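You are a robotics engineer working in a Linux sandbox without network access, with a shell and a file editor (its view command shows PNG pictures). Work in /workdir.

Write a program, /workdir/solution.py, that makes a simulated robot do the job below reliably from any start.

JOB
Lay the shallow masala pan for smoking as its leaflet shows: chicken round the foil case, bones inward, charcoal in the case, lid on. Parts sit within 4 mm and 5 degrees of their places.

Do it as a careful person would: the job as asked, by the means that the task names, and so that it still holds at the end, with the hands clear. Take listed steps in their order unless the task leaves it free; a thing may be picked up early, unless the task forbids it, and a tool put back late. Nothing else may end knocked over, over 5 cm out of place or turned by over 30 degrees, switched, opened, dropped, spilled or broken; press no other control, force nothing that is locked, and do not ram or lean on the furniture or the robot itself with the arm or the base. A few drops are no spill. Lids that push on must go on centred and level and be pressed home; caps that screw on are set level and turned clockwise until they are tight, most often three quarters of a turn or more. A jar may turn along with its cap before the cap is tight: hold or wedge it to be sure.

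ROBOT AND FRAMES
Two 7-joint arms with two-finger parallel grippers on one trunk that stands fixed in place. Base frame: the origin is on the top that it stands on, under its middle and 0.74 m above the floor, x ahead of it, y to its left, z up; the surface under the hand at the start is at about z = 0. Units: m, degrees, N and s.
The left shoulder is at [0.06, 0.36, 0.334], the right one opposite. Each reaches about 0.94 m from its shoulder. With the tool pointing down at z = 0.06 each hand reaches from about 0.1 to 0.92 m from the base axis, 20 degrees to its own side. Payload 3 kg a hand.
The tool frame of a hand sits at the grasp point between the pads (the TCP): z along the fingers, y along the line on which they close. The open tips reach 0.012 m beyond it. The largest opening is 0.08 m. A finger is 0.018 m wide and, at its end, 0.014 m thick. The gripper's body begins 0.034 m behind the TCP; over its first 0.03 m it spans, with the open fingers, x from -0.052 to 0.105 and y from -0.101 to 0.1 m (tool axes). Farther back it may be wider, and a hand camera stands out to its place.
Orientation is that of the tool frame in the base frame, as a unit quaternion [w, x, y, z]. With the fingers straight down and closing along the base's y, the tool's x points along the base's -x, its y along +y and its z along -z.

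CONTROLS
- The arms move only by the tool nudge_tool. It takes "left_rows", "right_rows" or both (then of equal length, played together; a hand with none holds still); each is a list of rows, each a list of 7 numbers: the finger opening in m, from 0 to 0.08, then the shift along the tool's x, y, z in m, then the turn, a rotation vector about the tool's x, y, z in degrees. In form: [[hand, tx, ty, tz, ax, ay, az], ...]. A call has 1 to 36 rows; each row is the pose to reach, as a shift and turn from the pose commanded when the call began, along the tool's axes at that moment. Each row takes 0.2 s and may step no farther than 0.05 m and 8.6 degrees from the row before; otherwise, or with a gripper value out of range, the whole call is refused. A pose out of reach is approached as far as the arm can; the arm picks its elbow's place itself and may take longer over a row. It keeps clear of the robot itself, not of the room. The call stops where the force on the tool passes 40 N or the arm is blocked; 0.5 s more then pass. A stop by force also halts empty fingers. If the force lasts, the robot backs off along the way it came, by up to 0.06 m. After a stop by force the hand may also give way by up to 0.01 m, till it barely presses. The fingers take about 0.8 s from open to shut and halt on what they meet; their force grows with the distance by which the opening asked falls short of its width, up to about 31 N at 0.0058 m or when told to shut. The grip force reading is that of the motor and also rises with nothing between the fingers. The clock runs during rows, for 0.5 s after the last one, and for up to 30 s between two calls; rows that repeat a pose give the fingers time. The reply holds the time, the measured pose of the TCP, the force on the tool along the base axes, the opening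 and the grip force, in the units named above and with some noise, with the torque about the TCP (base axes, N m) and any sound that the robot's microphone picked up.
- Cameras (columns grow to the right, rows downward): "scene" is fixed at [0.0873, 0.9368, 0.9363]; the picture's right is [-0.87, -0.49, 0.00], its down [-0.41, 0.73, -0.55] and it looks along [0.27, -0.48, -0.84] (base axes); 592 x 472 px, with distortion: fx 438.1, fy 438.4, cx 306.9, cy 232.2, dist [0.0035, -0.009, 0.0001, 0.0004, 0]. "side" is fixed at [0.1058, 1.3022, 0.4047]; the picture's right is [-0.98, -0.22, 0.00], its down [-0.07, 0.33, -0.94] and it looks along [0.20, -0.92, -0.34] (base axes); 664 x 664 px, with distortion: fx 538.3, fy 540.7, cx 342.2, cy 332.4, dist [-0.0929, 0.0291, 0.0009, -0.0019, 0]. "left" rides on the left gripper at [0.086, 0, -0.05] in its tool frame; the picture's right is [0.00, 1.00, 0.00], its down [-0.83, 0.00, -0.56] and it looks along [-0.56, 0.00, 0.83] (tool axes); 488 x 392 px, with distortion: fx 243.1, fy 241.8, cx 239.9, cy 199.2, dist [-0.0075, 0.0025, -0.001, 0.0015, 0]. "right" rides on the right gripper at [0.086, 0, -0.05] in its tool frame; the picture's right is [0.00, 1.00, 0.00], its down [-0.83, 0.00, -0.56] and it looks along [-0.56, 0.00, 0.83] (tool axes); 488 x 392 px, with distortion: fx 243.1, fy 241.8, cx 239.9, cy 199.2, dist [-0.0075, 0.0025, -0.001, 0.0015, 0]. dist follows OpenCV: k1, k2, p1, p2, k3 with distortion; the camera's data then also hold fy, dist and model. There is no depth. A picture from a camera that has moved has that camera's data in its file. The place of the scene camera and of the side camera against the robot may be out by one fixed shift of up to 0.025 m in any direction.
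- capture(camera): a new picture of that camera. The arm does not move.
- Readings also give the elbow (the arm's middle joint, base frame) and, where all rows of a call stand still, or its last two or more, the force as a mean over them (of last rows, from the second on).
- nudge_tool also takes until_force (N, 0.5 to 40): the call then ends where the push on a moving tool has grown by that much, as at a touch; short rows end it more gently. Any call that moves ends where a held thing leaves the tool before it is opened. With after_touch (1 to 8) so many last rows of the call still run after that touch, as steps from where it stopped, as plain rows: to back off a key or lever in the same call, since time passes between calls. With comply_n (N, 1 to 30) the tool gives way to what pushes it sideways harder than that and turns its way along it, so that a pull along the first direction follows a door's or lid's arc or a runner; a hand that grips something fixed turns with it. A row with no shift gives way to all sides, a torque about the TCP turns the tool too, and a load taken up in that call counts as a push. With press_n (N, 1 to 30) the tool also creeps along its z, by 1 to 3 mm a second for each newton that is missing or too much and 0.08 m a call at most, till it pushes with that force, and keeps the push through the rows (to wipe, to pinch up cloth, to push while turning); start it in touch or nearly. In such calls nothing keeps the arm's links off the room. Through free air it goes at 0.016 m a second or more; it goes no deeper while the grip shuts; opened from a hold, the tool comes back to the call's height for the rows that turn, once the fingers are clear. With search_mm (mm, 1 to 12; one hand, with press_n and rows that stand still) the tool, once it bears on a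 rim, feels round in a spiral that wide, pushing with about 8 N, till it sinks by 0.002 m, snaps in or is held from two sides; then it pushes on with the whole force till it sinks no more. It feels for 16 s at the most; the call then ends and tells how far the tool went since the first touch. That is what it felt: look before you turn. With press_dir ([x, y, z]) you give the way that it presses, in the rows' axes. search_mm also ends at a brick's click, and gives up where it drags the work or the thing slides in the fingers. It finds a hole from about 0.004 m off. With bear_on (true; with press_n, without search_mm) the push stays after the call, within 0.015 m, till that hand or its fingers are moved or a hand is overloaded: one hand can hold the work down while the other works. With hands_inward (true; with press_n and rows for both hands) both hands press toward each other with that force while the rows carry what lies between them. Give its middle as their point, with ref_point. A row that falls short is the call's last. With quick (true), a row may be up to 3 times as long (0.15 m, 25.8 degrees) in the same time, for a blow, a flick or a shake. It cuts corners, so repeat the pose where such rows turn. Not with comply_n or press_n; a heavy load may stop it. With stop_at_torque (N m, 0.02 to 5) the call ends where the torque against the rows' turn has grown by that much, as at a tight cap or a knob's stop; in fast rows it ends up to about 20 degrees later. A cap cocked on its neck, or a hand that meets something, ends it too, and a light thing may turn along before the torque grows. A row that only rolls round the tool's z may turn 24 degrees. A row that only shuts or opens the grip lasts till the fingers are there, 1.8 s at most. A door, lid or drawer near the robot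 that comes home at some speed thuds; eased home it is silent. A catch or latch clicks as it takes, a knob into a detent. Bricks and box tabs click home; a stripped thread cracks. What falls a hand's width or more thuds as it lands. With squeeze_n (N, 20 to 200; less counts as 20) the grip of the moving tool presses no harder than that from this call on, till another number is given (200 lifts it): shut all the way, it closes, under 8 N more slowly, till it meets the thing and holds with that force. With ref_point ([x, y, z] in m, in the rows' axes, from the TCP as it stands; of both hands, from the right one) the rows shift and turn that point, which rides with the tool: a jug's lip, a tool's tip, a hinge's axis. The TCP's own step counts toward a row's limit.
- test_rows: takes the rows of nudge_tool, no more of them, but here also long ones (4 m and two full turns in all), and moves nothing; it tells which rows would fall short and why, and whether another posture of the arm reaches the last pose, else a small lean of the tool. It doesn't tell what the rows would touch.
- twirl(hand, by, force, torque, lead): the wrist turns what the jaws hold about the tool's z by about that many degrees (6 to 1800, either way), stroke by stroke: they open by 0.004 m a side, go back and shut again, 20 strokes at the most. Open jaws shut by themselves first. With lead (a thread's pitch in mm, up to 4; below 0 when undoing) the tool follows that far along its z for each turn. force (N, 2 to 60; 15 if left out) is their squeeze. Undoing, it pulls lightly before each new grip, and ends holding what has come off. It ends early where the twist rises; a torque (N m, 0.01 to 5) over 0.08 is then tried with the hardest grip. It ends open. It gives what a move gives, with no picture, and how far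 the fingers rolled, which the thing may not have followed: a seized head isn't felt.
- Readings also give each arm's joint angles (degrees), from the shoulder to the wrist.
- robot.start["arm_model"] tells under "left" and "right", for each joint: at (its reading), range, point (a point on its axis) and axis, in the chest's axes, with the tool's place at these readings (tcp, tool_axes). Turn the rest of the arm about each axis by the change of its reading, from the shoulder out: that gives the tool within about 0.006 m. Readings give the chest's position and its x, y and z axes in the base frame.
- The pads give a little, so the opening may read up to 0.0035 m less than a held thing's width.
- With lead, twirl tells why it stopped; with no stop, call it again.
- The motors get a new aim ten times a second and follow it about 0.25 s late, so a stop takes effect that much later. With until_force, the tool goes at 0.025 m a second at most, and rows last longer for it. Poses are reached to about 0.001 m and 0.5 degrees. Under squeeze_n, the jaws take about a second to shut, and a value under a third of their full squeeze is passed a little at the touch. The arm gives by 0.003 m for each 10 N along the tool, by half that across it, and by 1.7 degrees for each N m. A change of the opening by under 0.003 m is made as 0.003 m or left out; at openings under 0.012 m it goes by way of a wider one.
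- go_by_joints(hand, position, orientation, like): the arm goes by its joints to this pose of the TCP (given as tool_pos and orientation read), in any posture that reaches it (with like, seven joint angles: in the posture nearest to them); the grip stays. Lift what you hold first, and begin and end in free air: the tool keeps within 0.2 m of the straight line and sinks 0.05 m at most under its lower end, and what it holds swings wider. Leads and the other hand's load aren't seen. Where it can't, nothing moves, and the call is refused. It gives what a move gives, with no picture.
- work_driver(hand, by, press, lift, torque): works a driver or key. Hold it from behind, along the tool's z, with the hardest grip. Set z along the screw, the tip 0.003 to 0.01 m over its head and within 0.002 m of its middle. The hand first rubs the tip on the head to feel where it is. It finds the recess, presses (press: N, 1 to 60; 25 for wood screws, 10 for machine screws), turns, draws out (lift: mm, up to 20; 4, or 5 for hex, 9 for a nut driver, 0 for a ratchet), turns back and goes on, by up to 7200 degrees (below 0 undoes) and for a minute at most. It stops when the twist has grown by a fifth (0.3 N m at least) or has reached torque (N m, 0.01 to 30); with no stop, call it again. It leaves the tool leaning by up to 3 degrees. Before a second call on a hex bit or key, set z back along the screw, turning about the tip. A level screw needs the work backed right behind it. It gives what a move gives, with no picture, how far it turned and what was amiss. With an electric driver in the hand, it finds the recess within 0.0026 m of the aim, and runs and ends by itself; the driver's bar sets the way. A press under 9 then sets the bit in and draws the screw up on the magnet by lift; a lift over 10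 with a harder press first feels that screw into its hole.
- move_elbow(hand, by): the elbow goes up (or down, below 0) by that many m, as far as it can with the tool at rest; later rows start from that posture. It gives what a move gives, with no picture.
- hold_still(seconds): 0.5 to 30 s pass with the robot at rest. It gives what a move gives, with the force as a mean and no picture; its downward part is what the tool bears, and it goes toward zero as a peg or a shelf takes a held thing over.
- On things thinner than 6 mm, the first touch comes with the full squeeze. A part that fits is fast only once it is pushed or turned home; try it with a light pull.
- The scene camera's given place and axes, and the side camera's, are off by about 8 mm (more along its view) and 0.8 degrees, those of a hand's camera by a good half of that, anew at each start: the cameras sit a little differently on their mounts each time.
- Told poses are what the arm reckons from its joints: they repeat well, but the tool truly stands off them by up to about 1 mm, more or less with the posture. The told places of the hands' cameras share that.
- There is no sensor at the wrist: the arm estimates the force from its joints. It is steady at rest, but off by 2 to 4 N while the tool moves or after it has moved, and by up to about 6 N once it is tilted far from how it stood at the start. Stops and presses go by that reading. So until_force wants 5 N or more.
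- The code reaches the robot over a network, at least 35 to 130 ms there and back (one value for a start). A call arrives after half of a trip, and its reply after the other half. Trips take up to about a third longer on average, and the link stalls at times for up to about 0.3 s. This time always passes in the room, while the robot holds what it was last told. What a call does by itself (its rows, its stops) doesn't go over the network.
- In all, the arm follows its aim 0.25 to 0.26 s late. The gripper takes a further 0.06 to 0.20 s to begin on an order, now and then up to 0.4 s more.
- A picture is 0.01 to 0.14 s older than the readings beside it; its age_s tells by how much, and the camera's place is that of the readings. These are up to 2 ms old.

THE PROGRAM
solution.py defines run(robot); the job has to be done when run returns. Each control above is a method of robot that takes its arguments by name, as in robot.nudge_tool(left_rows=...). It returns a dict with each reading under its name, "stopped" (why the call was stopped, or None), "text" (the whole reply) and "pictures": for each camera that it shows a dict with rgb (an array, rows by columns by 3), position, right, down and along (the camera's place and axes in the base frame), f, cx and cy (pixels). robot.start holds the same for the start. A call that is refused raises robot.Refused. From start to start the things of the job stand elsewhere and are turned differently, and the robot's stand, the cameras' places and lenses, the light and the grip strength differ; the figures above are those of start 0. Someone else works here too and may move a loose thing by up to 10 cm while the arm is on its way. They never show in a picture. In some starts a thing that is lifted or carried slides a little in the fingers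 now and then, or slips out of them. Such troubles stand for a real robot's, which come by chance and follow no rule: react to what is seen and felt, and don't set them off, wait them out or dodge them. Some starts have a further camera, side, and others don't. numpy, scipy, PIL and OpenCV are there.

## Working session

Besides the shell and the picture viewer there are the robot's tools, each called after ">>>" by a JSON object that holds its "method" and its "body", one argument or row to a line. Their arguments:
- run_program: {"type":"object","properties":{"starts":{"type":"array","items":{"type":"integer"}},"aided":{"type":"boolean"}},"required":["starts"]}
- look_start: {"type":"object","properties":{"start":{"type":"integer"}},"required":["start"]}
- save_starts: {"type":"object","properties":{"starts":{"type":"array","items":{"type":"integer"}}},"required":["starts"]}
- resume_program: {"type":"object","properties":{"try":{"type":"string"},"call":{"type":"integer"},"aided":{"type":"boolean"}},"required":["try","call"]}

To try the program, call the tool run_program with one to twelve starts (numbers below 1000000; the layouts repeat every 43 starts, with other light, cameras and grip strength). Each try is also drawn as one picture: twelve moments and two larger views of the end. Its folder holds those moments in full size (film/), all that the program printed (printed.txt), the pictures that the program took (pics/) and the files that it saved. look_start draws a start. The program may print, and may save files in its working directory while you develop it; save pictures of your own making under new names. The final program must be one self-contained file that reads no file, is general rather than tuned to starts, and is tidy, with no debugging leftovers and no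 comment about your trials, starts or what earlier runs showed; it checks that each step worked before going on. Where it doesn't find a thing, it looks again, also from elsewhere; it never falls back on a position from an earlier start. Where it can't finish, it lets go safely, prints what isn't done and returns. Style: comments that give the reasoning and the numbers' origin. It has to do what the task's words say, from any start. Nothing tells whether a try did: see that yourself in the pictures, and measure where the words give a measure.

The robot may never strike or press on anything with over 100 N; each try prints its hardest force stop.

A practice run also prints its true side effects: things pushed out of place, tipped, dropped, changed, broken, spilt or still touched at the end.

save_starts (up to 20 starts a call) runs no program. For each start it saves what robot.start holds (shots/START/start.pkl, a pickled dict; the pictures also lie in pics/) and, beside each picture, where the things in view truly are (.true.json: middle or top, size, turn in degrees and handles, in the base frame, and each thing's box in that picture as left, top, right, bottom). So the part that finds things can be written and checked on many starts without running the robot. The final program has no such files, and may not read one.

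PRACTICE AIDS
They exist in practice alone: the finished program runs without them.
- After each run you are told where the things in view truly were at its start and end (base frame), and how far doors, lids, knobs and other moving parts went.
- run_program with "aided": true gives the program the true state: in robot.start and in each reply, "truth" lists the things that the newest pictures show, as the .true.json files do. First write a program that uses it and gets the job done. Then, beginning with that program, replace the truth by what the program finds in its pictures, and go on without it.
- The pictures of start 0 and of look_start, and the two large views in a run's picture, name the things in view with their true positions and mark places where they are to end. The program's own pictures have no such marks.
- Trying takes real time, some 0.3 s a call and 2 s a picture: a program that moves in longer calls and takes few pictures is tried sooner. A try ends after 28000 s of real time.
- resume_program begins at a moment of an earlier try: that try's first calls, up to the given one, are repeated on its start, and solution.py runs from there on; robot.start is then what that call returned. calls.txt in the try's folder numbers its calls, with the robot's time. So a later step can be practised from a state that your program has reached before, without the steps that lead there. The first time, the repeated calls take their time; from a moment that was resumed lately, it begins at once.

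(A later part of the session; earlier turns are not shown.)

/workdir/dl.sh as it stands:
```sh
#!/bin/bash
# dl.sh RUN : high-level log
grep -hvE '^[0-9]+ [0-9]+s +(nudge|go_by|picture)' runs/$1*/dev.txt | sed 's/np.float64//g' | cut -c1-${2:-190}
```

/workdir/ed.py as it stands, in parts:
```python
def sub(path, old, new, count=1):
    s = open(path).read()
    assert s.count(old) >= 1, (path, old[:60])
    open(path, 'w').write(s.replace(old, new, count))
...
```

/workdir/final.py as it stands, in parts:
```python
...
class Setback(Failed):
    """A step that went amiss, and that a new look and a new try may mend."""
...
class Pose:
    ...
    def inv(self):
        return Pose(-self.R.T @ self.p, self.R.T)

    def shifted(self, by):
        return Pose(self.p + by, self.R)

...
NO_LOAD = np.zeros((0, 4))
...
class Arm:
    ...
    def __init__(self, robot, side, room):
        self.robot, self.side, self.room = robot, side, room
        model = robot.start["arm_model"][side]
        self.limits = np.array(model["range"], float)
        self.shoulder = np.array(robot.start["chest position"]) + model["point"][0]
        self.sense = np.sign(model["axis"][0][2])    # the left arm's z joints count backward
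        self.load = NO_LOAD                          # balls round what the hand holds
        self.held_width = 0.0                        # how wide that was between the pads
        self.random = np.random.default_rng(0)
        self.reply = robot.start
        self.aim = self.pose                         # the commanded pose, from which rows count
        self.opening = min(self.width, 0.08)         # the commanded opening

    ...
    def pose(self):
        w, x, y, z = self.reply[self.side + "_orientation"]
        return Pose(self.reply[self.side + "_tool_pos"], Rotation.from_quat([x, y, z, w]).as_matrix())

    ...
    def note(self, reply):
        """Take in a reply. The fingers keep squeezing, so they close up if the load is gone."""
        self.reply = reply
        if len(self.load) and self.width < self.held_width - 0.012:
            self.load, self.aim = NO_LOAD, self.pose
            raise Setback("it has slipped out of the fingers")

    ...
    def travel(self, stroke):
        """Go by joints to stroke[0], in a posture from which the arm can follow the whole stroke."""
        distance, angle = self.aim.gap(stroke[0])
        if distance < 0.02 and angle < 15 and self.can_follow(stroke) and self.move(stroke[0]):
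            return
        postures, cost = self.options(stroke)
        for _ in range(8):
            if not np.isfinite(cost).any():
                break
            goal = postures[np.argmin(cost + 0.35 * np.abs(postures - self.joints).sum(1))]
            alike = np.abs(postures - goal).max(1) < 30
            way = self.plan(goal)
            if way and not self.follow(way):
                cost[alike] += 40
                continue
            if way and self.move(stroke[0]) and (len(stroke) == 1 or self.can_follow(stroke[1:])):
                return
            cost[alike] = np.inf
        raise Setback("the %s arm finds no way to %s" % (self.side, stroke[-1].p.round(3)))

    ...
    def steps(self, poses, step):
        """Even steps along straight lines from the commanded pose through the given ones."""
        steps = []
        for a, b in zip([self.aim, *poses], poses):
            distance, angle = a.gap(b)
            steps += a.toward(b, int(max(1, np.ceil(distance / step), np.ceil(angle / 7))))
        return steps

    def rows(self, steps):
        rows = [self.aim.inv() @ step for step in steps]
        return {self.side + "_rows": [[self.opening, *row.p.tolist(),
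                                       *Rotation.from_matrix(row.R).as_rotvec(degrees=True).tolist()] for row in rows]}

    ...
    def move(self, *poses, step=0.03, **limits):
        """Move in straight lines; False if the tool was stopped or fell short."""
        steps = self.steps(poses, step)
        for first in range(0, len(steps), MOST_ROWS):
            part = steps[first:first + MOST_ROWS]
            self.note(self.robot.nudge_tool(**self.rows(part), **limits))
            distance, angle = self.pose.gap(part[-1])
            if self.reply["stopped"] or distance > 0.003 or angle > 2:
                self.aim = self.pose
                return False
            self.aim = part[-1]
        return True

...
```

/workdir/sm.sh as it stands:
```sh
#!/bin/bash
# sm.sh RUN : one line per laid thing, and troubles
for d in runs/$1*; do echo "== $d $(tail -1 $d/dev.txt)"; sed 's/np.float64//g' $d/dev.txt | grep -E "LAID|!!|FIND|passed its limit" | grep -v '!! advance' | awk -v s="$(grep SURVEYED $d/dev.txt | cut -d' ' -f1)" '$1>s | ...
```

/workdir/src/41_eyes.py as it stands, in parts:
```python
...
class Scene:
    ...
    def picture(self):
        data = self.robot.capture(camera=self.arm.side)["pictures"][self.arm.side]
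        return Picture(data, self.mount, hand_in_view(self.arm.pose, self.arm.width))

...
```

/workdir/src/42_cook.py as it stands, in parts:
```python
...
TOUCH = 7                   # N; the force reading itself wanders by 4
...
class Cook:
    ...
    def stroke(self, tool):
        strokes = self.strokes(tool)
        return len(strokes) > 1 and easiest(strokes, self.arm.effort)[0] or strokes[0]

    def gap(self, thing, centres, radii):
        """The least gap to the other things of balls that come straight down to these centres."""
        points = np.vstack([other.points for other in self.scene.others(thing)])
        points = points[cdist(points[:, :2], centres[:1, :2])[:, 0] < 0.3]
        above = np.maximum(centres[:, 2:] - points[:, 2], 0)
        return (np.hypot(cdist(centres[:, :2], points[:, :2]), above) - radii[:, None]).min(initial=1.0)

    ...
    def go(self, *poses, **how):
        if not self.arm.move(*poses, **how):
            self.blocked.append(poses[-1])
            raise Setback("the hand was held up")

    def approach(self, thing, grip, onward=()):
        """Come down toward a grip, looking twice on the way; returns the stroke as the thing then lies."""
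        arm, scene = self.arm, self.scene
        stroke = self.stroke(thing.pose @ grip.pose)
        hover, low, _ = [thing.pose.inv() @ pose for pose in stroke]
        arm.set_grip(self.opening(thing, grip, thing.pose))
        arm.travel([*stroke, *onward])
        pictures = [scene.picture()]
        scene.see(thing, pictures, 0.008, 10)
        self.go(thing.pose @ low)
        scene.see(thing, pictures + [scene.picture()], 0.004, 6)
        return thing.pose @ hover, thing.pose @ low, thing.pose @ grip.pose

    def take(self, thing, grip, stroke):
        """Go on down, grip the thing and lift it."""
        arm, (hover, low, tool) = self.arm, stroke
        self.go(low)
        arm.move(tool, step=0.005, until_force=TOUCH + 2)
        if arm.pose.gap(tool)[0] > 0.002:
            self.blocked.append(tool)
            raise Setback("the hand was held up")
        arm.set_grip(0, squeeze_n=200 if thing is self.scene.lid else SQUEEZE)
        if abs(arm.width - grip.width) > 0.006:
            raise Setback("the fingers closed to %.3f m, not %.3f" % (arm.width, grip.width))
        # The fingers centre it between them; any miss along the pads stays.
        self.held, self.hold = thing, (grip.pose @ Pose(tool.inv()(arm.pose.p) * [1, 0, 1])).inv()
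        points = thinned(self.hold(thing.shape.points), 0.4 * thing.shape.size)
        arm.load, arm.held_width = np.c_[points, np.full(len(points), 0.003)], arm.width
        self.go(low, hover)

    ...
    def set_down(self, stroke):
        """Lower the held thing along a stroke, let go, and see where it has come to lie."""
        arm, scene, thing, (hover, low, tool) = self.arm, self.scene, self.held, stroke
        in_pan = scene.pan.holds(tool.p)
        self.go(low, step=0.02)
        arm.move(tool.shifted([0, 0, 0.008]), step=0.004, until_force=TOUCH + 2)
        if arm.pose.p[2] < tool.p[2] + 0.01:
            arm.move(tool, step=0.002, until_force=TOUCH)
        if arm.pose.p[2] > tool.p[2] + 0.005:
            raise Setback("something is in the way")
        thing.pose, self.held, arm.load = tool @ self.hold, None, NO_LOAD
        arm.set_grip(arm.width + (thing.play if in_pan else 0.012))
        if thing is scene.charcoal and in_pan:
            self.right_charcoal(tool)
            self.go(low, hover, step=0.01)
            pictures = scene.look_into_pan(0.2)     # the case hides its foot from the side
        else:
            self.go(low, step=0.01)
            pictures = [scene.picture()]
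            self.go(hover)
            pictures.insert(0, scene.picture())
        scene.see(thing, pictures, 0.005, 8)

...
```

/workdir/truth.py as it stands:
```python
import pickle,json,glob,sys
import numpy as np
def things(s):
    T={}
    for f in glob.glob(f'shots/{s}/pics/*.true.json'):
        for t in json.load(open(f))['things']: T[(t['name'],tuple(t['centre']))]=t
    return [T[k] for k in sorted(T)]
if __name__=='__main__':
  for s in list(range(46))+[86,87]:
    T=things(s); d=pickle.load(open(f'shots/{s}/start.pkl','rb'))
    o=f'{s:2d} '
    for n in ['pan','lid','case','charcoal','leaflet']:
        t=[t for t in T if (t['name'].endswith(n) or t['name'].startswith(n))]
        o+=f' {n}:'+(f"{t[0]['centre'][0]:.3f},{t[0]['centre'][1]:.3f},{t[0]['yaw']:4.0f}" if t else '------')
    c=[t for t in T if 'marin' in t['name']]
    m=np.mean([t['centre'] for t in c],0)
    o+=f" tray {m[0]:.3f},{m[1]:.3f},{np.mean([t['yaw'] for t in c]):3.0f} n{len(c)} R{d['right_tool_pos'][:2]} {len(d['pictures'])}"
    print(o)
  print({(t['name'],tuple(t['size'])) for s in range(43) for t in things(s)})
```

```bash
cd /workdir && cat src/00_dev.py src/dev_help.py x4.py ed.py; cat dv.py; ./sm.sh 043 | cut -c1-1200
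```

```text
def DEV(*a): print(*a, file=open("dev.txt", "a"))

np.set_printoptions(suppress=True,linewidth=220)
def tr(rep,name,near=None):
    T=[t for t in rep['truth'] if name in t['name']]
    if near is not None: T.sort(key=lambda t:np.linalg.norm(np.array(t['centre'][:2])-near[:2]))
    return T[0] if T else None
def tpose(t): return flat(*t['centre'],t['yaw'])
def park(room):
    R=room.arms['right']; R.travel([Pose([0.20,-0.70,0.42],pointing_down(90))])
import pickle
LOG=[]
def snap(robot,L,tag,name=None,near=None):
    r=robot.capture(camera='left')
    LOG.append((tag,dict({k:v for k,v in L.reply.items()},**r)))
    if name:
        t=tr(r,name,near if near is not None else L.pose.p)
        if t:
            rel=Pose(L.pose.p,rot_z(L.pose.yaw)).inv()(t['centre'])
            print('SNAP',tag,t['centre'],t['yaw'],t['tilt'],t['foot_top_z'],'rel',(rel*1000).round(1),round((t['yaw']-L.pose.yaw+180)%360-180,1),'w',L.width)
    return r
def run(robot):
    try: work(robot)
    finally: pickle.dump(LOG,open('log.pkl','wb'))
def view_pose(t,az,el,d):
    R=pointing_down(az,el-56); cam=np.array(t)+rot_z(az)@[d*np.cos(np.radians(el)),0,d*np.sin(np.radians(el))]
    return Pose(cam-R@CAMERA_AT,R)
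def setup(robot):
    room=Room(robot); S=robot.start
    lf=tr(S,'smoking'); p=tr(S,'masala')
    room.leaflet=flat(*lf['centre'][:2],0,lf['yaw']+90)@flat(-0.0965,0,0) if lf else flat(0.53,p['centre'][1]+0.19,0)
    park(room)
    return room,room.arms['left'],S
def work(robot):
    room,L,S=setup(robot)
    D=[t for t in S['truth'] if 'drumstick' in t['name']]
    D.sort(key=lambda t:t['centre'][0])
    def rel(tag,near):
        r=robot.capture(camera='left'); t=tr(r,'drumstick',near)
        e=Pose(L.pose.p,rot_z(L.pose.yaw)).inv()(t['centre'])*1000
        return '%s[%.1f %.1f y%.0f t%s w%.1f]'%(tag,-e[0],-e[2],(t['yaw']-L.pose.yaw+180)%360-180,t['tilt'],L.width*1000)
    trials=[(x/1000,z/1000,lean,0) for z in (-1,1,2.5) for lean,xs in ((42,(0,2,4)),(35,(-3,-1,1))) for x in xs]
    for i,(x,z,lean,op) in enumerate(trials):
        t=D[i%2]; tool=tpose(t)@Pose([x,0,z],pointing_down(0,lean))
        try:
            L.set_grip(0.044); L.travel([tool.shifted([0,0,0.1]),tool]); L.move(tool.shifted([0,0,0.02])); L.move(tool,step=0.005,until_force=9)
            f=L.reply['left_ft_force'][2]; L.set_grip(op,squeeze_n=20); o=[rel('grip',L.pose.p)]
            ok=L.move(tool.shifted([0,0,0.02]),step=0.02)
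            for k in range(1):
                L.move(*[tool.shifted([0,0,0.02+0.06*(j%2)]) for j in range(1,7)]); o.append(rel('mv',L.pose.p))
            L.move(tool,step=0.004,until_force=7); L.set_grip(0.044); L.move(tool.shifted([0,0,0.1]))
            r=robot.capture(camera='left'); D[i%2]=tr(r,'drumstick',tool.p)
            DEV(x*1000,z*1000,lean,f,' '.join(o))
        except Failed as e: DEV(x,z,lean,op,'failed',e)
    
def sub(path, old, new, count=1):
    s = open(path).read()
    assert s.count(old) >= 1, (path, old[:60])
    open(path, 'w').write(s.replace(old, new, count))
def between(path, a, b, new):
    s = open(path).read(); i = s.index(a); j = s.index(b, i)
    open(path, 'w').write(s[:i] + new + s[j:])
B,M,P,S,SP,T,E,C,H=['src/%s.py'%n for n in '10_base 20_motion 30_picture 31_shapes 32_spotting 40_things 41_eyes 42_cook dev_run'.split()]
import glob,pickle,json,sys
for f in ['src/00_dev.py','src/10_base.py','src/20_motion.py']+sorted(glob.glob('src/[3-7]*.py'))+['src/dev_help.py']: exec(compile(open(f).read(),f,'exec'))
from mont import mont
def log(run): return pickle.load(open(glob.glob(f'runs/{run}_*/log.pkl')[0],'rb'))
def toolpose(r):
    w,x,y,z=r['left_orientation']; return Pose(r['left_tool_pos'],Rotation.from_quat([x,y,z,w]).as_matrix())
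def pic(r,mount=Pose()):
    # fingers ride with the told camera
    return Picture(r['pictures']['left'],mount,hand_in_view(toolpose(r),r['left_grip_width']))
def mstr(m): return (m.p*1000).round(1),Rotation.from_matrix(m.R).as_rotvec(degrees=True).round(2)
def bgr(P): return P.rgb.clip(0,255).astype(np.uint8)[...,::-1].copy()
def overlay(P,items,centre=None,k=2,size=(372,300),gain=1):
    u,v=P.project(centre) if centre is not None else (P.rgb.shape[1]/2,P.rgb.shape[0]/2)
    M=np.array([[k,0,size[0]/2-u*k],[0,k,size[1]/2-v*k]]); im=cv2.warpAffine((bgr(P)*float(gain)).clip(0,255).astype(np.uint8),M,size,flags=cv2.INTER_CUBIC)
    for (S,pose),c in zip(items,[(255,0,255),(0,255,0),(255,255,0)]*20):
        for q in P.project(pose(S.outline(P,pose)[0]))@M[:,:2].T+M[:,2]: cv2.circle(im,tuple(np.round(q).astype(int)),0,c,1)
    return im
_M={}
def mount_of(run):
    if run in _M: return _M[run]
    Ls=log(run); t=[tr(r,'masala') for _,r in Ls if tr(r,'masala')][0]; c=np.array(t['centre'][:2])
    Ps=[pic(r) for tag,r in Ls if any(k in tag for k in ('overview','calib','pan ',' set',' over')) and np.linalg.norm(np.array(r['left_tool_pos'][:2])-c)<0.3 and tr(r,'masala')]
    Ps=[P for P in Ps if P.sees(circle(0.12,0.075,50)+np.r_[c,0]).mean()>0.4]
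    _M[run]=calibrate(Ps,c)[0]; return _M[run]
def err(T,F): return np.r_[(T.inv()(F.p)*1000),(F.yaw-T.yaw+180)%360-180]
def edge_targets(P,S,pose,reach=2.5):
    pts,d=S.outline(P,pose)
    if not len(pts): return pts,d,d
    a=np.arctan2(d[:,1],d[:,0])/2; n=np.c_[np.cos(a),np.sin(a)]; px=P.project(pose(pts)); o=np.arange(-reach,reach+.01,0.125)
    v=(sample(P.edges,px[:,None]+o[:,None]*n[:,None])*d[:,None]).sum(-1); v=ndimage.gaussian_filter1d(v,3,axis=1); k=v.argmax(1)
    ok=(v.max(1)>0.6)&(k>0)&(k<len(o)-1)
    return pts[ok],n[ok],(px+o[k][:,None]*n)[ok]
def logs(run): return {int(f.split('start')[1].split('/')[0]):dict(pickle.load(open(f,'rb'))) for f in sorted(glob.glob(f'runs/{run}_*/log.pkl'))}
def DEV(*a): pass
def rlog(run):
    """list of picture replies of a harness run (index = picture number - 1)"""
    import os
    d=glob.glob(f'runs/{run}*/log.pkl')[0]; out=[]
    fs=sorted((f for f in glob.glob(d[:-7]+'pics/*_left.png') if not os.path.basename(f).startswith('000')),key=lambda f:int(os.path.basename(f).split('_')[0]))
    L=pickle.load(open(d,'rb'))
    if len(fs)!=len(L): print('pictures',len(fs),'log',len(L))
    for (tag,r),f in zip(L,fs): r['file']=f; r['tag']=tag; out.append(r)
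    return [None]+out
def rpic(r,mount=None):
    data=dict(r['pictures']['left']); data['rgb']=cv2.imread(r['file'])[...,::-1]
    return Picture(data,mount or Pose(*r.get('mount',())),hand_in_view(toolpose(r),r['left_grip_width']))
== runs/043_start48 758 905s END real 1004 cpu 117
78 !! see it is not where it was match 0.57|78 !! approach it is not where it was match 0.57|79 FIND foil case|112 foil case s(-0.5 0.7 0.) T(2. 0.9 0 t0)|122 !! take the hand was held up match 1.20|123 FIND dr|123 FIND tray|189 dr s(0.9 0.2 -0.4) T(0.2 -0.1 0 t0)|217 dr s(-0.5 -0.2 -1.3) T(-2.1 -0.3 -1 t0)|245 dr s(-0.6 -0.7 0.4) T(-2.3 -0.6 0 t0)|274 dr s(0.8 -0.8 2.8) T(-0.9 -1.2 3 t0)|305 dr s(1. -2.4 4.9) T(0.2 -2.8 5 t0)|308 FIND dr|308 FIND pan|322 FIND dr|322 FIND pan|336 FIND dr|336 FIND pan|349 FIND dr|349 FIND pan|388 dr s(-0.3 -0.4 0.2) T(-2.2 -0.8 0 t0)|420 chunk s(0. 0.9 -1.1) T(-0.9 0.6 1 t0)|450 chunk s(0.5 0. -0.7) T(-0.8 -0.4 0 t0)|511 chunk s(-0. 2. 1.4) T(-1.7 1.5 2 t0)|622 !! way_down the left arm finds no way to [0.324 0.45  0.052] match 1.18|625 FIND charcoal|625 FIND pan|640 FIND charcoal|640 FIND pan|654 FIND charcoal|654 FIND pan|668 FIND charcoal|668 FIND pan|710 charcoal s(-1.3 0.3 -0.5) T(-0.9 1.1 0 t0)|751 lid s(-0.3 -0.2 -0.) T(0. 0. 0 t0)
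== runs/043_start49 606 805s END real 881 cpu 75
85 !! take the hand was held up match 1.15|88 FIND foil case|128 foil case s(-0.7 -0.9 -0.) T(-2.1 -0.8 0 t0)|155 dr s(0.2 -0.3 0.8) T(-1.2 -0.3 0 t0)|183 dr s(-0.7 -0.9 -0.) T(-0.7 -1.4 -1 t0)|212 dr s(-0.2 1.5 -0.) T(-1.2 0.3 -1 t0)|241 dr s(0.2 0.4 0.6) T(-0.2 0.3 0 t0)|272 dr s(-0.1 -0.4 0.3) T(0.7 -1.3 -1 t0)|299 dr s(-0.8 0.3 0.6) T(-1.9 -0.2 0 t0)|331 chunk s(-0.1 0.3 -0.4) T(-0.7 -0.3 1 t0)|359 chunk s(0. -0.2 0.2) T(-0.5 -1.1 0 t0)|386 chunk s(-0.8 1.3 -0.3) T(-1.7 0.9 0 t0)|482 charcoal s(-3.5 -1.1 -0.6) T(-4.1 -0.6 1 t7)|530 charcoal s(-0.8 -0.9 -0.) T(-1.1 -0.9 1 t7)|567 foil case s(0.6 0.5 0.) T(0.9 -1.1 0 t0)|599 lid s(-0.4 -0.2 0.) T(-0.9 -0.3 0 t0)
== runs/043_start50 553 681s END real 758 cpu 82
91 foil case s(-0.5 0.3 -0.) T(1. -0. 0 t0)|120 dr s(1. 1.1 0.2) T(1. 0.1 0 t0)|148 dr s(-0.4 0.2 0.7) T(-0.6 -0.3 0 t0)|176 dr s(-2.1 0.6 1.3) T(-2. -0.2 1 t0)|205 dr s(0.1 -0.6 1.2) T(-1.1 -1.3 1 t0)|235 dr s(-0.7 -0.9 0.6) T(-0.8 -1.6 0 t0)|261 dr s(-0.6 0.3 0.4) T(-0.7 -1.2 0 t0)|294 chunk s(0.4 -0.1 -0.5) T(0. -0.9 0 t0)|324 chunk s(-1.3 -0. -0.3) T(-1. -1.2 -1 t0)|353 chunk s(-1.2 1.7 -0.5) T(-1.2 -0.2 0 t0)|490 !! way_down the left arm finds no way to [0.328 0.452 0.051] match 1.20|493 FIND charcoal|493 FIND pan|545 lid s(-0.6 0.4 0.) T(-0.5 0.8 0 t0)
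== runs/043_start51 389 525s END real 597 cpu 93
90 foil case s(-0.8 -1.3 -0.) T(1. -1. 0 t0)|117 dr s(0.2 -0.8 -0.) T(0.2 -1.2 0 t0)|145 dr s(-2.1 -0.7 0.3) T(-2.5 -1.4 0 t0)|172 dr s(-0.4 1.1 0.6) T(-1.7 1.4 0 t0)|201 dr s(-0.6 -0.1 -0.6) T(-0.5 -0.9 0 t0)|232 dr s(-1.7 0.8 0.) T(-2.7 0.7 0 t0)|258 dr s(1.4 -1.2 5.2) T(1.4 -1.5 5 t0)|263 FIND dr|263 FIND pan|276 FIND dr|276 FIND pan|296 FIND dr|296 FIND pan|310 FIND dr|310 FIND pan|323 FIND dr|323 FIND pan|337 FIND dr|337 FIND pan|351 FIND dr|351 FIND pan|365 FIND dr|365 FIND pan|379 FIND dr|379 FIND pan|389 !! lay the dr is not in its place match 0.75
== runs/043_start52 511 638s END real 731 cpu 74
89 foil case s(-1. -0.4 0.) T(1. 0. 0 t0)|118 dr s(0.2 -1. -0.3) T(-0.1 -1.9 -1 t0)|146 dr s(-0. 0.1 0.) T(-0.3 -0.6 -0 t0)|174 dr s(0. 0.3 0.2) T(-1.6 -0.5 0 t0)|204 dr s(0.3 -0.3 -0.6) T(0.1 -0.3 -1 t0)|234 dr s(1.6 1.1 -0.6) T(0.6 0.6 -1 t0)|260 dr s(-0.3 -0.3 0.9) T(-2. -1. 0 t0)|289 chunk s(0.8 1.5 -1.5) T(0. 0.5 0 t0)|319 chunk s(0.5 0. -1.1) T(0.1 -0.9 -1 t0)|347 chunk s(0.4 0.6 0.) T(-1. -0.3 0 t0)|359 !! see it is not where it was match 0.50|359 FIND chunk|359 FIND pan|463 charcoal s(-0.2 -1.8 0.4) T(0. -1. 0 t0)|504 lid s(-0.3 0.2 -0.) T(0. 0. 0 t0)
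== runs/043_start53 746 951s END real 1018 cpu 113
95 foil case s(-1.7 -0.3 -0.) T(-0.7 -0.7 0 t0)|124 dr s(0.4 0. 0.4) T(-0. -0.5 1 t0)|152 dr s(-0.3 -2.5 3.8) T(-0.5 -2.9 4 t0)|156 FIND dr|156 FIND pan|170 FIND dr|170 FIND pan|184 FIND dr|184 FIND pan|198 FIND dr|198 FIND pan|212 FIND dr|212 FIND pan|226 FIND dr|226 FIND pan|240 FIND dr|240 FIND pan|277 dr s(-1. 1.2 1.2) T(-1.6 0.8 1 t0)|287 !! take the hand was held up match 1.08|288 FIND dr|288 FIND tray|331 dr s(0.9 1.2 2.2) T(0.9 1.7 3 t0)|361 dr s(1.5 -0.5 1.9) T(0.2 -1.2 3 t0)|389 dr s(-0.4 0.8 2.9) T(-0.8 0.9 3 t0)|418 chunk s(-0.1 -0.4 -1.2) T(0.1 -1.1 0 t0)|448 chunk s(-0.8 -0. -2.5) T(-1.7 -0.7 -1 t0)|475 chunk s(-0.2 1.4 -1.) T(-0.2 1.7 0 t0)|584 !! way_down the left arm finds no way to [0.326 0.457 0.051] match 1.17|587 FIND charcoal|587 FIND pan|627 !! approach the left arm finds no way to [0.329 0.453 0.051] match 1.16|627 FIND charcoal|627 FIND pan|706 charcoal s(-0.2 2.4 0.9) T(-0.1 4. 1 t0)|739 lid s(-1. 1. 0.) T(-0.4 0.9 0 t0)
```

View /workdir/start0/pics/000_scene.png

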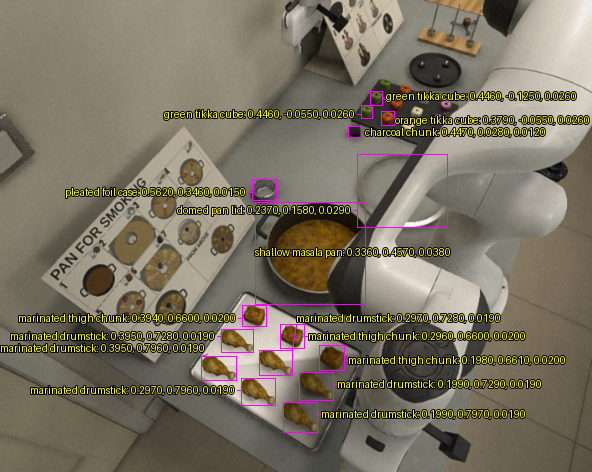

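```bash
cd /workdir && cat runs/044*/dev.txt | cut -c1-150 | head -34; ./dl.sh 043_start49 | sed -n '/LAY foil/,/LAY drum/p' | head -20; grep -E "^8[0-9] " runs/043_start49/dev.txt | cut -c1-220
```

```text
-2 42 0 -1.5 miss [-0.2  0.2  0.7] w29.3>29.3 inhand yaw -1 x-0.2 y0.2 laid 0 1.0 0.2
-2 42 0 1.5 miss [-0.1 -0.3 -0.5] w29.3>29.3 inhand yaw 0 x-0.5 y-0.2 laid 0 -1.0 -0.2
-2 42 -4 -1.5 miss [-0.2  0.  -0.5] w29.1>29.1 inhand yaw 1 x0.2 y-1.0 laid 0 -1.0 -0.2
-2 42 -4 1.5 miss [ 0.  -0.3  0.3] w29.1>29.1 inhand yaw 4 x0.1 y-0.9 laid 0 0.0 0.0
2 42 0 -1.5 miss [ 0.4 -0.7 -0.3] w30.7>30.7 inhand yaw -2 x-0.6 y0.7 laid 1 0.0 0.0
2 42 0 1.5 miss [0.1 1.  0.4] w30.7>30.2 inhand yaw 4 x0.3 y-1.4 laid 0 0.0 0.0
2 42 -4 -1.5 miss [-0.1 -0.   0.4] w30.2>30.2 inhand yaw 1 x0.4 y-0.5 laid 0 0.0 0.0
2 42 -4 1.5 miss [ 0.2 -0.2  0.3] w30.5>29.1 inhand yaw 3 x3.0 y-1.4 laid 0 1.0 0.2
-4 35 0 -1.5 miss [-0.5  0.1  0.4] w28.3>28.3 inhand yaw -1 x-0.1 y0.1 laid -1 0.0 0.0
-4 35 0 1.5 miss [ 0.1 -0.2  0.1] w28.1>28.1 inhand yaw 1 x0.1 y-0.6 laid 0 -0.2 1.0
-4 35 -4 -1.5 miss [ 0.4 -0.1 -0.5] w28.3>28.3 inhand yaw 2 x-0.1 y-0.6 laid 0 -1.2 0.8
-4 35 -4 1.5 miss [0.1 0.4 0.5] w28.1>28.1 inhand yaw 4 x0.6 y-1.5 laid 0 0.8 1.2
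-1 35 0 -1.5 miss [ 0.1 -0.4 -0.4] w29.4>28.3 inhand yaw 1 x1.8 y-1.1 laid 0 0.0 0.0
-1 35 0 1.5 miss [ 0.1 -0.2  0.4] w29.3>29.3 inhand yaw 1 x-0.8 y-1.2 laid 0 0.0 0.0
-1 35 -4 -1.5 miss [-0.7 -0.1 -0.3] w29.0>26.9 inhand yaw 2 x6.9 y-0.7 laid 0 -0.2 1.0
-1 35 -4 1.5 miss [ 0.2 -0.   0.2] w29.3>29.3 inhand yaw 4 x0.4 y-1.5 laid 0 -0.2 1.0
-2 42 0 -1.5 miss [ 0.6 -0.3 -0. ] w29.3>29.3 inhand yaw -1 x-1.0 y0.4 laid 0 1.0 1.0
-2 42 0 1.5 miss [ 0.2 -0.1 -0.1] w29.3>29.3 inhand yaw 2 x-1.2 y0.3 laid 0 0.0 0.0
-2 42 -4 -1.5 miss [-0.   0.1 -0.4] w28.9>28.9 inhand yaw 2 x-0.7 y-0.1 laid 1 1.0 -0.0
-2 42 -4 1.5 miss [ 0.2 -0.6 -0.4] w29.1>29.1 inhand yaw 4 x-0.8 y-0.8 laid 0 0.0 0.0
2 42 0 -1.5 miss [-0.  -0.   0.5] w30.2>30.2 inhand yaw -1 x0.7 y0.2 laid 0 -1.0 1.0
2 42 0 1.5 miss [ 0.4  0.1 -1.3] w30.0>30.0 inhand yaw 2 x-0.4 y-0.7 laid 0 0.0 1.0
2 42 -4 -1.5 miss [0.3 0.9 0.6] w30.4>30.4 inhand yaw 3 x-0.1 y-0.2 laid 0 0.0 0.0
2 42 -4 1.5 miss [ 0.6 -0.1 -0. ] w30.4>30.4 inhand yaw 5 x-0.4 y-1.4 laid 0 0.0 0.0
-4 35 0 -1.5 miss [-0.3  0.1 -0.4] w27.9>27.9 inhand yaw -1 x0.7 y0.1 laid 1 0.0 1.0
-4 35 0 1.5 miss [0.2 0.  0.5] w28.1>28.1 inhand yaw 1 x-0.6 y0.1 laid 0 0.0 0.0
-4 35 -4 -1.5 miss [ 0.3 -0.7  0.2] w28.1>28.1 inhand yaw 2 x-0.1 y-0.4 laid 0 0.0 1.0
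-4 35 -4 1.5 miss [ 0.  -0.  -0.1] w27.9>27.9 inhand yaw 4 x-0.1 y-0.2 laid 0 0.0 0.0
-1 35 0 -1.5 miss [-0.6 -0.3 -1.2] w28.5>28.5 inhand yaw -1 x0.7 y0.8 laid 1 0.0 1.0
-1 35 0 1.5 miss [-0.4  0.2  0.3] w28.9>28.9 inhand yaw 2 x0.1 y0.1 laid 0 -0.0 -1.0
-1 35 -4 -1.5 miss [-0.1 -0.2  0.3] w29.3>29.3 inhand yaw 2 x-0.8 y-0.1 laid 0 1.0 -0.0
-1 35 -4 1.5 miss [ 0.2  0.2 -0.4] w29.1>29.1 inhand yaw 5 x-0.7 y-1.0 laid 0 1.0 1.0
-2 42 0 -1.5 miss [ 0.3 -0.6  1.3] w29.9>29.9 inhand yaw -3 x-1.1 y-0.4 laid 0 0.9 1.1
-2 42 0 1.5 miss [ 0.3 -0.5  0.1] w29.8>29.8 inhand yaw 1 x-1.1 y-1.5 laid -1 0.9 1.1
69 124s LAY foil case
69 124s  TAKE foil case [0.675 0.267 0.   ] yaw 0 lean 45 width 0.062 cost 5
79 147s   see foil case [1.25] [0.6773 0.2661 0.    ] yaw 0.0 tilt 0 ERR 1.3 0.1 yaw 0.0 (true z 0.0150 tilt 0)
81 148s   see foil case [1.15] [0.6778 0.2658 0.    ] yaw 0.0 tilt 0 ERR 1.8 -0.2 yaw 0.0 (true z 0.0150 tilt 0)
85 155s   !! take the hand was held up match 1.15
85 155s   !! advance the hand was held up match 1.15
88 164s  FIND foil case
98 177s   confirm foil case True [1.38, 1.35] [0.6748 0.264  0.    ] yaw 0.0 tilt 0 ERR -1.2 0.0 yaw 0.0 (true z 0.0150 tilt 0)
98 177s  TAKE foil case [0.675 0.264 0.   ] yaw 0 lean 45 width 0.062 cost 5
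107 187s   see foil case [1.26] [0.6772 0.2644 0.    ] yaw 0.0 tilt 0 ERR 1.2 0.4 yaw 0.0 (true z 0.0150 tilt 0)
109 189s   see foil case [1.22] [0.6773 0.2639 0.    ] yaw 0.0 tilt 0 ERR 1.3 -0.1 yaw 0.0 (true z 0.0150 tilt 0)
113 196s  SET foil case [0.    0.    0.008] 180
120 204s   check pan True 1.84 [-0.1 -0.6  0. ] [0.3109 0.5023 0.    ] yaw 4.5 tilt 0 ERR -1.1 0.3 yaw -0.5 (true z 0.0380 tilt 0)
128 214s   see foil case [1.43] [0.3116 0.5033 0.008 ] yaw -175.5 tilt 0 ERR -2.4 0.3 yaw 0.0 (true z 0.0230 tilt 0)
128 214s  LAID foil case seen [-0.7 -0.9 -0. ] [ 0. -0. -0.] TRUE [-2.1 -0.8 15. ] yaw 0 tilt 0
128 214s LAY drumstick
543 730s LAY foil case
543 730s  TAKE foil case [0.307 0.502 0.008] yaw -85 lean 35 width 0.062 cost 45
548 738s   see foil case [1.11] [0.3085 0.5018 0.008 ] yaw -175.5 tilt 0 ERR 0.5 -0.2 yaw 0.0 (true z 0.0230 tilt 0)
550 740s   see foil case [0.95] [0.3078 0.4998 0.008 ] yaw -175.5 tilt 0 ERR -0.2 -2.2 yaw 0.0 (true z 0.0230 tilt 0)
80 148s       nudge [0.6774, 0.264, 0.067] [-14, 37, 21, 114, -145, 18, -41] [3.1, 1.6, 0.0] 0.076   
81 148s    picture 15 approach
81 148s   see foil case [1.15] [0.6778 0.2658 0.    ] yaw 0.0 tilt 0 ERR 1.8 -0.2 yaw 0.0 (true z 0.0150 tilt 0)
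82 149s       nudge [0.6775, 0.2639, 0.0672] [-14, 37, 21, 114, -145, 18, -41] [2.5, 1.7, -0.3] 0.076   
83 152s       nudge [0.6784, 0.2642, 0.0269] [-15, 43, 21, 112, -149, 22, -39] [1.2, 1.7, 2.5] 0.076  {'until_force': 9} 
84 153s       nudge [0.6782, 0.264, 0.027] [-14, 43, 21, 112, -148, 22, -39] [2.0, 3.0, 0.8] 0.0617   
85 155s       nudge [0.6776, 0.2629, 0.1269] [-12, 29, 18, 116, -136, 13, -46] [3.0, 2.0, 0.1] 0.0617   
85 155s   !! take the hand was held up match 1.15
85 155s   !! advance the hand was held up match 1.15
86 161s       nudge [0.678, 0.2636, 0.0266] [-14, 43, 21, 112, -148, 22, -39] [1.1, 1.0, 1.8] 0.0617 STOPPED stopped in row 26 (left hand): the force on the tool changed by as much as was asked; the commanded pose now li
87 162s       nudge [0.678, 0.2636, 0.0266] [-14, 43, 21, 112, -148, 22, -39] [1.4, 1.0, 1.3] 0.0707   
88 164s       nudge [0.6778, 0.2636, 0.1306] [-12, 28, 17, 116, -136, 12, -47] [1.8, 1.6, 0.6] 0.0707   
88 164s  FIND foil case
89 166s       go_by [0.6598, 0.2985, 0.195] [-10, 15, 18, 128, -110, 33, -56] [1.7, 1.0, -0.1] 0.0707   
```

```bash
cd /workdir && grep -E "^(7[0-9]) " runs/043_start48/dev.txt | cut -c1-200;  ./dl.sh 043_start48 | sed -n '/^79 /,/LAY drum/p' | head; grep -E "^(35[0-9]) " runs/043_start52/dev.txt | cut -c1-200; cat runs/043_start48/printed.txt | head -30; ls runs/043_start48
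```

```text
70 125s       go_by [0.5317, 0.5441, 0.2448] [38, 11, -54, 123, -14, 64, -34] [-1.4, 1.1, -1.3] 0.076   
71 126s       go_by [0.5886, 0.229, 0.2176] [48, 17, -30, 116, -13, 64, -26] [-0.2, -0.4, 0.3] 0.076   
72 129s       go_by [0.4408, -0.0765, 0.189] [55, 22, -4, 109, -12, 62, -17] [-0.5, -1.9, -1.2] 0.076   
73 131s       go_by [0.5956, 0.2454, 0.1259] [33, 27, -19, 114, -2, 58, -29] [0.4, 0.2, -0.8] 0.076   
74 132s       nudge [0.5946, 0.245, 0.1255] [33, 27, -19, 114, -2, 58, -29] [1.1, 0.3, -1.0] 0.076   
76 132s    picture 14 approach
76 132s   see foil case [1.21] [0.5953 0.2467 0.    ] yaw 0.0 tilt 0 ERR -0.7 1.7 yaw 0.0 (true z 0.0150 tilt 0)
77 133s       nudge [0.5949, 0.2461, 0.0659] [32, 34, -18, 113, 0, 52, -29] [0.4, -1.9, -1.8] 0.076   
78 133s    picture 15 approach
78 133s   !! see it is not where it was match 0.57
78 133s   !! approach it is not where it was match 0.57
78 133s   !! advance it is not where it was match 0.57
79 134s       nudge [0.5944, 0.2462, 0.1296] [32, 26, -18, 114, -2, 59, -29] [-0.2, -0.7, -1.1] 0.076   
79 134s  FIND foil case
79 134s  FIND foil case
87 142s   confirm foil case True [1.39, 1.23] [0.557  0.2008 0.    ] yaw 0.0 tilt 0 ERR -0.0 1.8 yaw 0.0 (true z 0.0150 tilt 0)
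87 142s  TAKE foil case [0.557 0.201 0.   ] yaw 180 lean 20 width 0.062 cost 3
92 148s   see foil case [1.16] [0.5571 0.1996 0.    ] yaw 0.0 tilt 0 ERR 0.1 0.6 yaw 0.0 (true z 0.0150 tilt 0)
94 149s   see foil case [1.1] [0.5552 0.1999 0.    ] yaw 0.0 tilt 0 ERR -1.8 0.9 yaw 0.0 (true z 0.0150 tilt 0)
98 156s  SET foil case [0.    0.    0.008] 0
104 161s   check pan True 1.47 [ 0.3 -0.4  0. ] [0.3239 0.4517 0.    ] yaw 2.7 tilt 0 ERR -0.1 0.7 yaw -0.3 (true z 0.0380 tilt 0)
112 169s   see foil case [1.19] [0.3234 0.4524 0.008 ] yaw 2.7 tilt 0 ERR -2.6 0.4 yaw 0.0 (true z 0.0230 tilt 0)
112 169s  LAID foil case seen [-0.5  0.7 -0. ] [0. 0. 0.] TRUE [ 2.   0.9 15. ] yaw 0 tilt 0
112 169s LAY drumstick
350 456s       go_by [0.4427, 0.3489, 0.206] [54, -30, -70, 158, 23, 40, 16] [2.2, 0.2, -0.9] 0.0428   
351 457s       go_by [0.3918, 0.3755, 0.1912] [50, -32, -68, 156, -6, 54, 15] [1.3, -0.8, -1.4] 0.0428   
352 459s       go_by [0.3489, 0.4571, 0.181] [44, -29, -62, 156, -32, 67, 10] [1.0, -2.4, -0.9] 0.0428   
353 460s       nudge [0.3499, 0.4563, 0.1812] [44, -29, -62, 156, -32, 67, 10] [0.1, -2.0, -2.0] 0.0428   
354 460s    picture 64 inspect/look_into_pan
355 461s       go_by [0.3432, 0.4656, 0.1793] [37, -35, -64, 159, -31, 62, 34] [0.3, -2.4, -0.9] 0.0428   
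356 462s       go_by [0.3389, 0.4693, 0.1782] [34, -44, -69, 162, -34, 59, 61] [1.4, -0.3, 0.1] 0.0428   
357 464s       go_by [0.3383, 0.4676, 0.1814] [31, -54, -75, 164, -40, 57, 90] [0.2, 1.5, -1.8] 0.0428   
358 464s       nudge [0.3383, 0.4675, 0.1814] [31, -54, -75, 164, -40, 57, 90] [0.2, 1.5, -1.8] 0.0428   
359 464s    picture 65 inspect/look_into_pan
359 464s   check pan True 1.74 [ 0.1 -0.1  0. ] [0.3384 0.4565 0.    ] yaw -1.3 tilt 0 ERR -0.6 -0.5 yaw -0.3 (true z 0.0380 tilt 0)
359 464s   see foil case [1.31] [0.3363 0.455  0.008 ] yaw -1.3 tilt 0 ERR -0.7 -1.0 yaw 0.0 (true z 0.0230 tilt 0)
359 464s   see drumstick [0.83] [0.4136 0.4666 0.0235] yaw 8.6 tilt 0 ERR -0.4 -0.4 yaw 0.6 (true z 0.0230 tilt 0)
359 464s   see drumstick [0.65] [0.2916 0.5149 0.0235] yaw 129.1 tilt 0 ERR -0.4 -1.1 yaw 0.1 (true z 0.0230 tilt 0)
359 464s   see drumstick [0.84] [0.3113 0.3862 0.0235] yaw -110.9 tilt 0 ERR -0.7 -0.8 yaw 0.1 (true z 0.0230 tilt 0)
359 464s   see drumstick [0.86] [0.3887 0.5131 0.0235] yaw 48.6 tilt 0 ERR -0.3 -0.9 yaw 0.6 (true z 0.0230 tilt 0)
359 464s   see drumstick [0.77] [0.2631 0.4707 0.0235] yaw 168.2 tilt 0 ERR -0.9 -0.3 yaw 0.2 (true z 0.0230 tilt 0)
359 464s   see drumstick [0.81] [0.3616 0.3854 0.0235] yaw -70.2 tilt 0 ERR -0.4 -1.6 yaw 0.8 (true z 0.0230 tilt 0)
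359 464s   !! see it is not where it was match 0.50
359 464s  FIND chunk
359 464s  FIND pan
foil case: it is not where it was
drumstick: the hand was held up
drumstick: there is no way to take hold of it
drumstick: there is no way to take hold of it
drumstick: there is no way to take hold of it
drumstick: there is no way to take hold of it
charcoal: the left arm finds no way to [0.324 0.45  0.052]
charcoal: there is no way to take hold of it
charcoal: there is no way to take hold of it
charcoal: there is no way to take hold of it
calls.txt
dev.txt
film
film.png
log.pkl
pics
printed.txt
solution.py
```

```bash
cd /workdir && cp -r src src_old3 && grep -n "aim" src/*.py | grep -v dev_ && cat > e_1.py <<'EOF'
from ed import *
import re
sub(M,'''        self.aim = self.pose                         # the commanded pose, from which rows count
''','')
sub(M,"self.load, self.aim = NO_LOAD, self.pose","self.load = NO_LOAD")
sub(M,"distance, angle = self.aim.gap(stroke[0])","distance, angle = self.pose.gap(stroke[0])")
sub(M,'''                self.aim = self.pose
            except''','''            except''')
sub(M,'''"""Even steps along straight lines from the commanded pose through the given ones."""''','''"""Even steps along straight lines from the tool's pose through the given ones."""''')
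sub(M,"zip([self.aim, *poses], poses)","zip([self.pose, *poses], poses)")
sub(M,'''        rows = [self.aim.inv() @ step for step in steps]
''','''        """Counted from the measured pose, rows also make up for what the arm lags behind its aim."""
        rows = [self.pose.inv() @ step for step in steps]
''')
sub(M,'''            if self.reply["stopped"] or distance > 0.003 or angle > 2:
                self.aim = self.pose
                return False
            self.aim = part[-1]
''','''            if self.reply["stopped"] or distance > 0.006 or angle > 3:
                return False
''')
s=open(C).read().replace('arm.aim','arm.pose'); open(C,'w').write(s)
sub(C,'''        self.go(low)
        arm.move(tool, step=0.005, until_force=TOUCH + 2)
        if arm.pose.gap(tool)[0] > 0.002:
            self.blocked.append(tool)
            raise Setback("the hand was held up")
''','''        self.go(low)
        if self.lower(tool) > 0.0025:
            self.blocked.append(tool)
            raise Setback("the hand was held up")
''')
sub(C,'''    def approach(self, thing, grip, onward=()):''','''    def lower(self, tool):
        """Feel the way down to a pose; returns how far above it the tool has ended.

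        The arm may lag by 2 mm to a side; a short last move in the same direction cuts that to 0.5.
        """
        self.arm.move(tool.shifted([0, 0, 0.008]), step=0.005, until_force=TOUCH + 2)
        if self.arm.pose.p[2] < tool.p[2] + 0.01:
            self.arm.move(tool, step=0.003, until_force=TOUCH)
        return self.arm.pose.p[2] - tool.p[2]

    def approach(self, thing, grip, onward=()):''')
sub(C,'''        arm.move(tool.shifted([0, 0, 0.008]), step=0.004, until_force=TOUCH + 2)
        if arm.pose.p[2] < tool.p[2] + 0.01:
            arm.move(tool, step=0.002, until_force=TOUCH)
        if arm.pose.p[2] > tool.p[2] + 0.005:
''','''        if self.lower(tool) > 0.005:
''')
EOF
python3 e_1.py && cat k9.py k10.py d11.py
```

```text
src/20_motion.py:48:        self.aim = self.pose                         # the commanded pose, from which rows count
src/20_motion.py:70:            self.load, self.aim = NO_LOAD, self.pose
src/20_motion.py:230:        distance, angle = self.aim.gap(stroke[0])
src/20_motion.py:265:                self.aim = self.pose
src/20_motion.py:276:        for a, b in zip([self.aim, *poses], poses):
src/20_motion.py:282:        rows = [self.aim.inv() @ step for step in steps]
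src/20_motion.py:298:                self.aim = self.pose
src/20_motion.py:300:            self.aim = part[-1]
src/42_cook.py:162:            lowest = arm.aim(arm.load[:, :3])[:, 2].min()
src/42_cook.py:164:            arm.move(arm.aim.shifted([0, 0, -lowest]), step=0.004, until_force=TOUCH)
src/42_cook.py:169:        if arm.aim.p[2] < 0.13:
src/42_cook.py:170:            arm.move(arm.aim.at_height(0.13), step=0.015)
from d11 import *
def state(s,n,off):
    c=cook(s); S=c.scene; S.case.pose=S.pan.pose@STEPS[0][1]
    for th,(K,p) in list(zip(S.chicken,STEPS[1:10]))[:n]: th.pose=S.pan.pose@p
    t=S.chicken[n-1]; t.pose=t.pose@flat(off[0]/1000,off[1]/1000,0,off[2]); return c,t
if __name__=='__main__':
  for s,n,off in ((10,2,(0,0,0)),(10,2,(-0.3,-2.5,3.8)),(8,6,(0,0,0)),(8,6,(1.4,-1.2,5.2)),(5,5,(0,0,0)),(5,5,(1,-2.4,4.9))):
    c,t=state(s,n,off); o=[]
    for x,lean in ((-0.003,42),(-0.004,35),(-0.005,30),(-0.006,25)):
        tool=t.pose@Pose([x,0,0.0018],pointing_down(0,lean)); b=hand_balls(0.037); f=b[:,2]>-0.03
        o.append('%d: fing %.1f body %.1f eff %s'%(lean,1000*c.gap(t,tool(b[f,:3]),b[f,3]),1000*c.gap(t,tool(b[~f,:3]),b[~f,3]),[int(min(999,c.arm.effort(st,NO_LOAD))) for st in c.strokes(tool)]))
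    print(s,n,off,' | '.join(o))
from d11 import *
for s in (5,6,7,8,10,18,17,29,33):
    c=cook(s); p=c.scene.pan.pose; o=[]
    for yaw in (0,180,90,270):
        o.append('%d:'%yaw+'/'.join('%d'%min(999,c.arm.effort(c.strokes(p@Pose([0,0,0.051],pointing_down(yaw,lean)))[0],NO_LOAD)) for lean in (-15,0,10,15,20)))
    print(s,p.p[:2].round(2),'  '.join(o))
from dv import *
from truth import things
from fake import Fake
def cook(s,pan=None):
    c=Cook(Fake(s)); R=c.room.arms['right']; q,cost=R.options([PARKED]); R.reply=dict(R.reply); R.reply['right_joint angles']=q[cost.argmin()]
    T=things(s); g=lambda k:[t for t in T if k in t['name']]; S=c.scene
    p=g('masala')[0]; S.pan.pose=flat(*(pan or p['centre'][:2]),0,(p['yaw']+90)%180-90)
    c.room.leaflets=[flat(0.53,p['centre'][1]+0.19,0)]
    for th,t in zip(S.chicken,g('drumstick')+g('thigh')): th.pose=tpose(t)
    m=np.mean([t.pose.p for t in S.chicken],0); S.tray.pose=flat(m[0],m[1],0,S.chicken[0].pose.yaw)
    S.lid.pose=tpose(g('lid')[0]).at_height(0); S.case.pose=tpose(g('case')[0]).at_height(0); S.charcoal.pose=flat(*g('charcoal')[0]['centre'][:2],0,g('charcoal')[0]['yaw'])@Charcoal.rests[0]
    return c
if __name__=='__main__':
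 for s,pan in ((1,None),(18,None),(17,None),(33,None),(29,None),(1,[0.24,0.42])):
  c=cook(s,pan); print(s,c.scene.pan.pose.p)
  for lean in (35,42,45):
    print('  ',lean,[int(min(999,min(c.arm.effort(st) for st in c.strokes(c.scene.pan.pose@p@Pose([-0.004,0,0.004],pointing_down(0,lean)))))) for K,p in STEPS[1:-1]],
      'tray',[int(min(999,c.arm.effort(c.strokes(t.pose@Pose([-0.004,0,0.004],pointing_down(0,lean)))[0]))) for t in c.scene.chicken])
```

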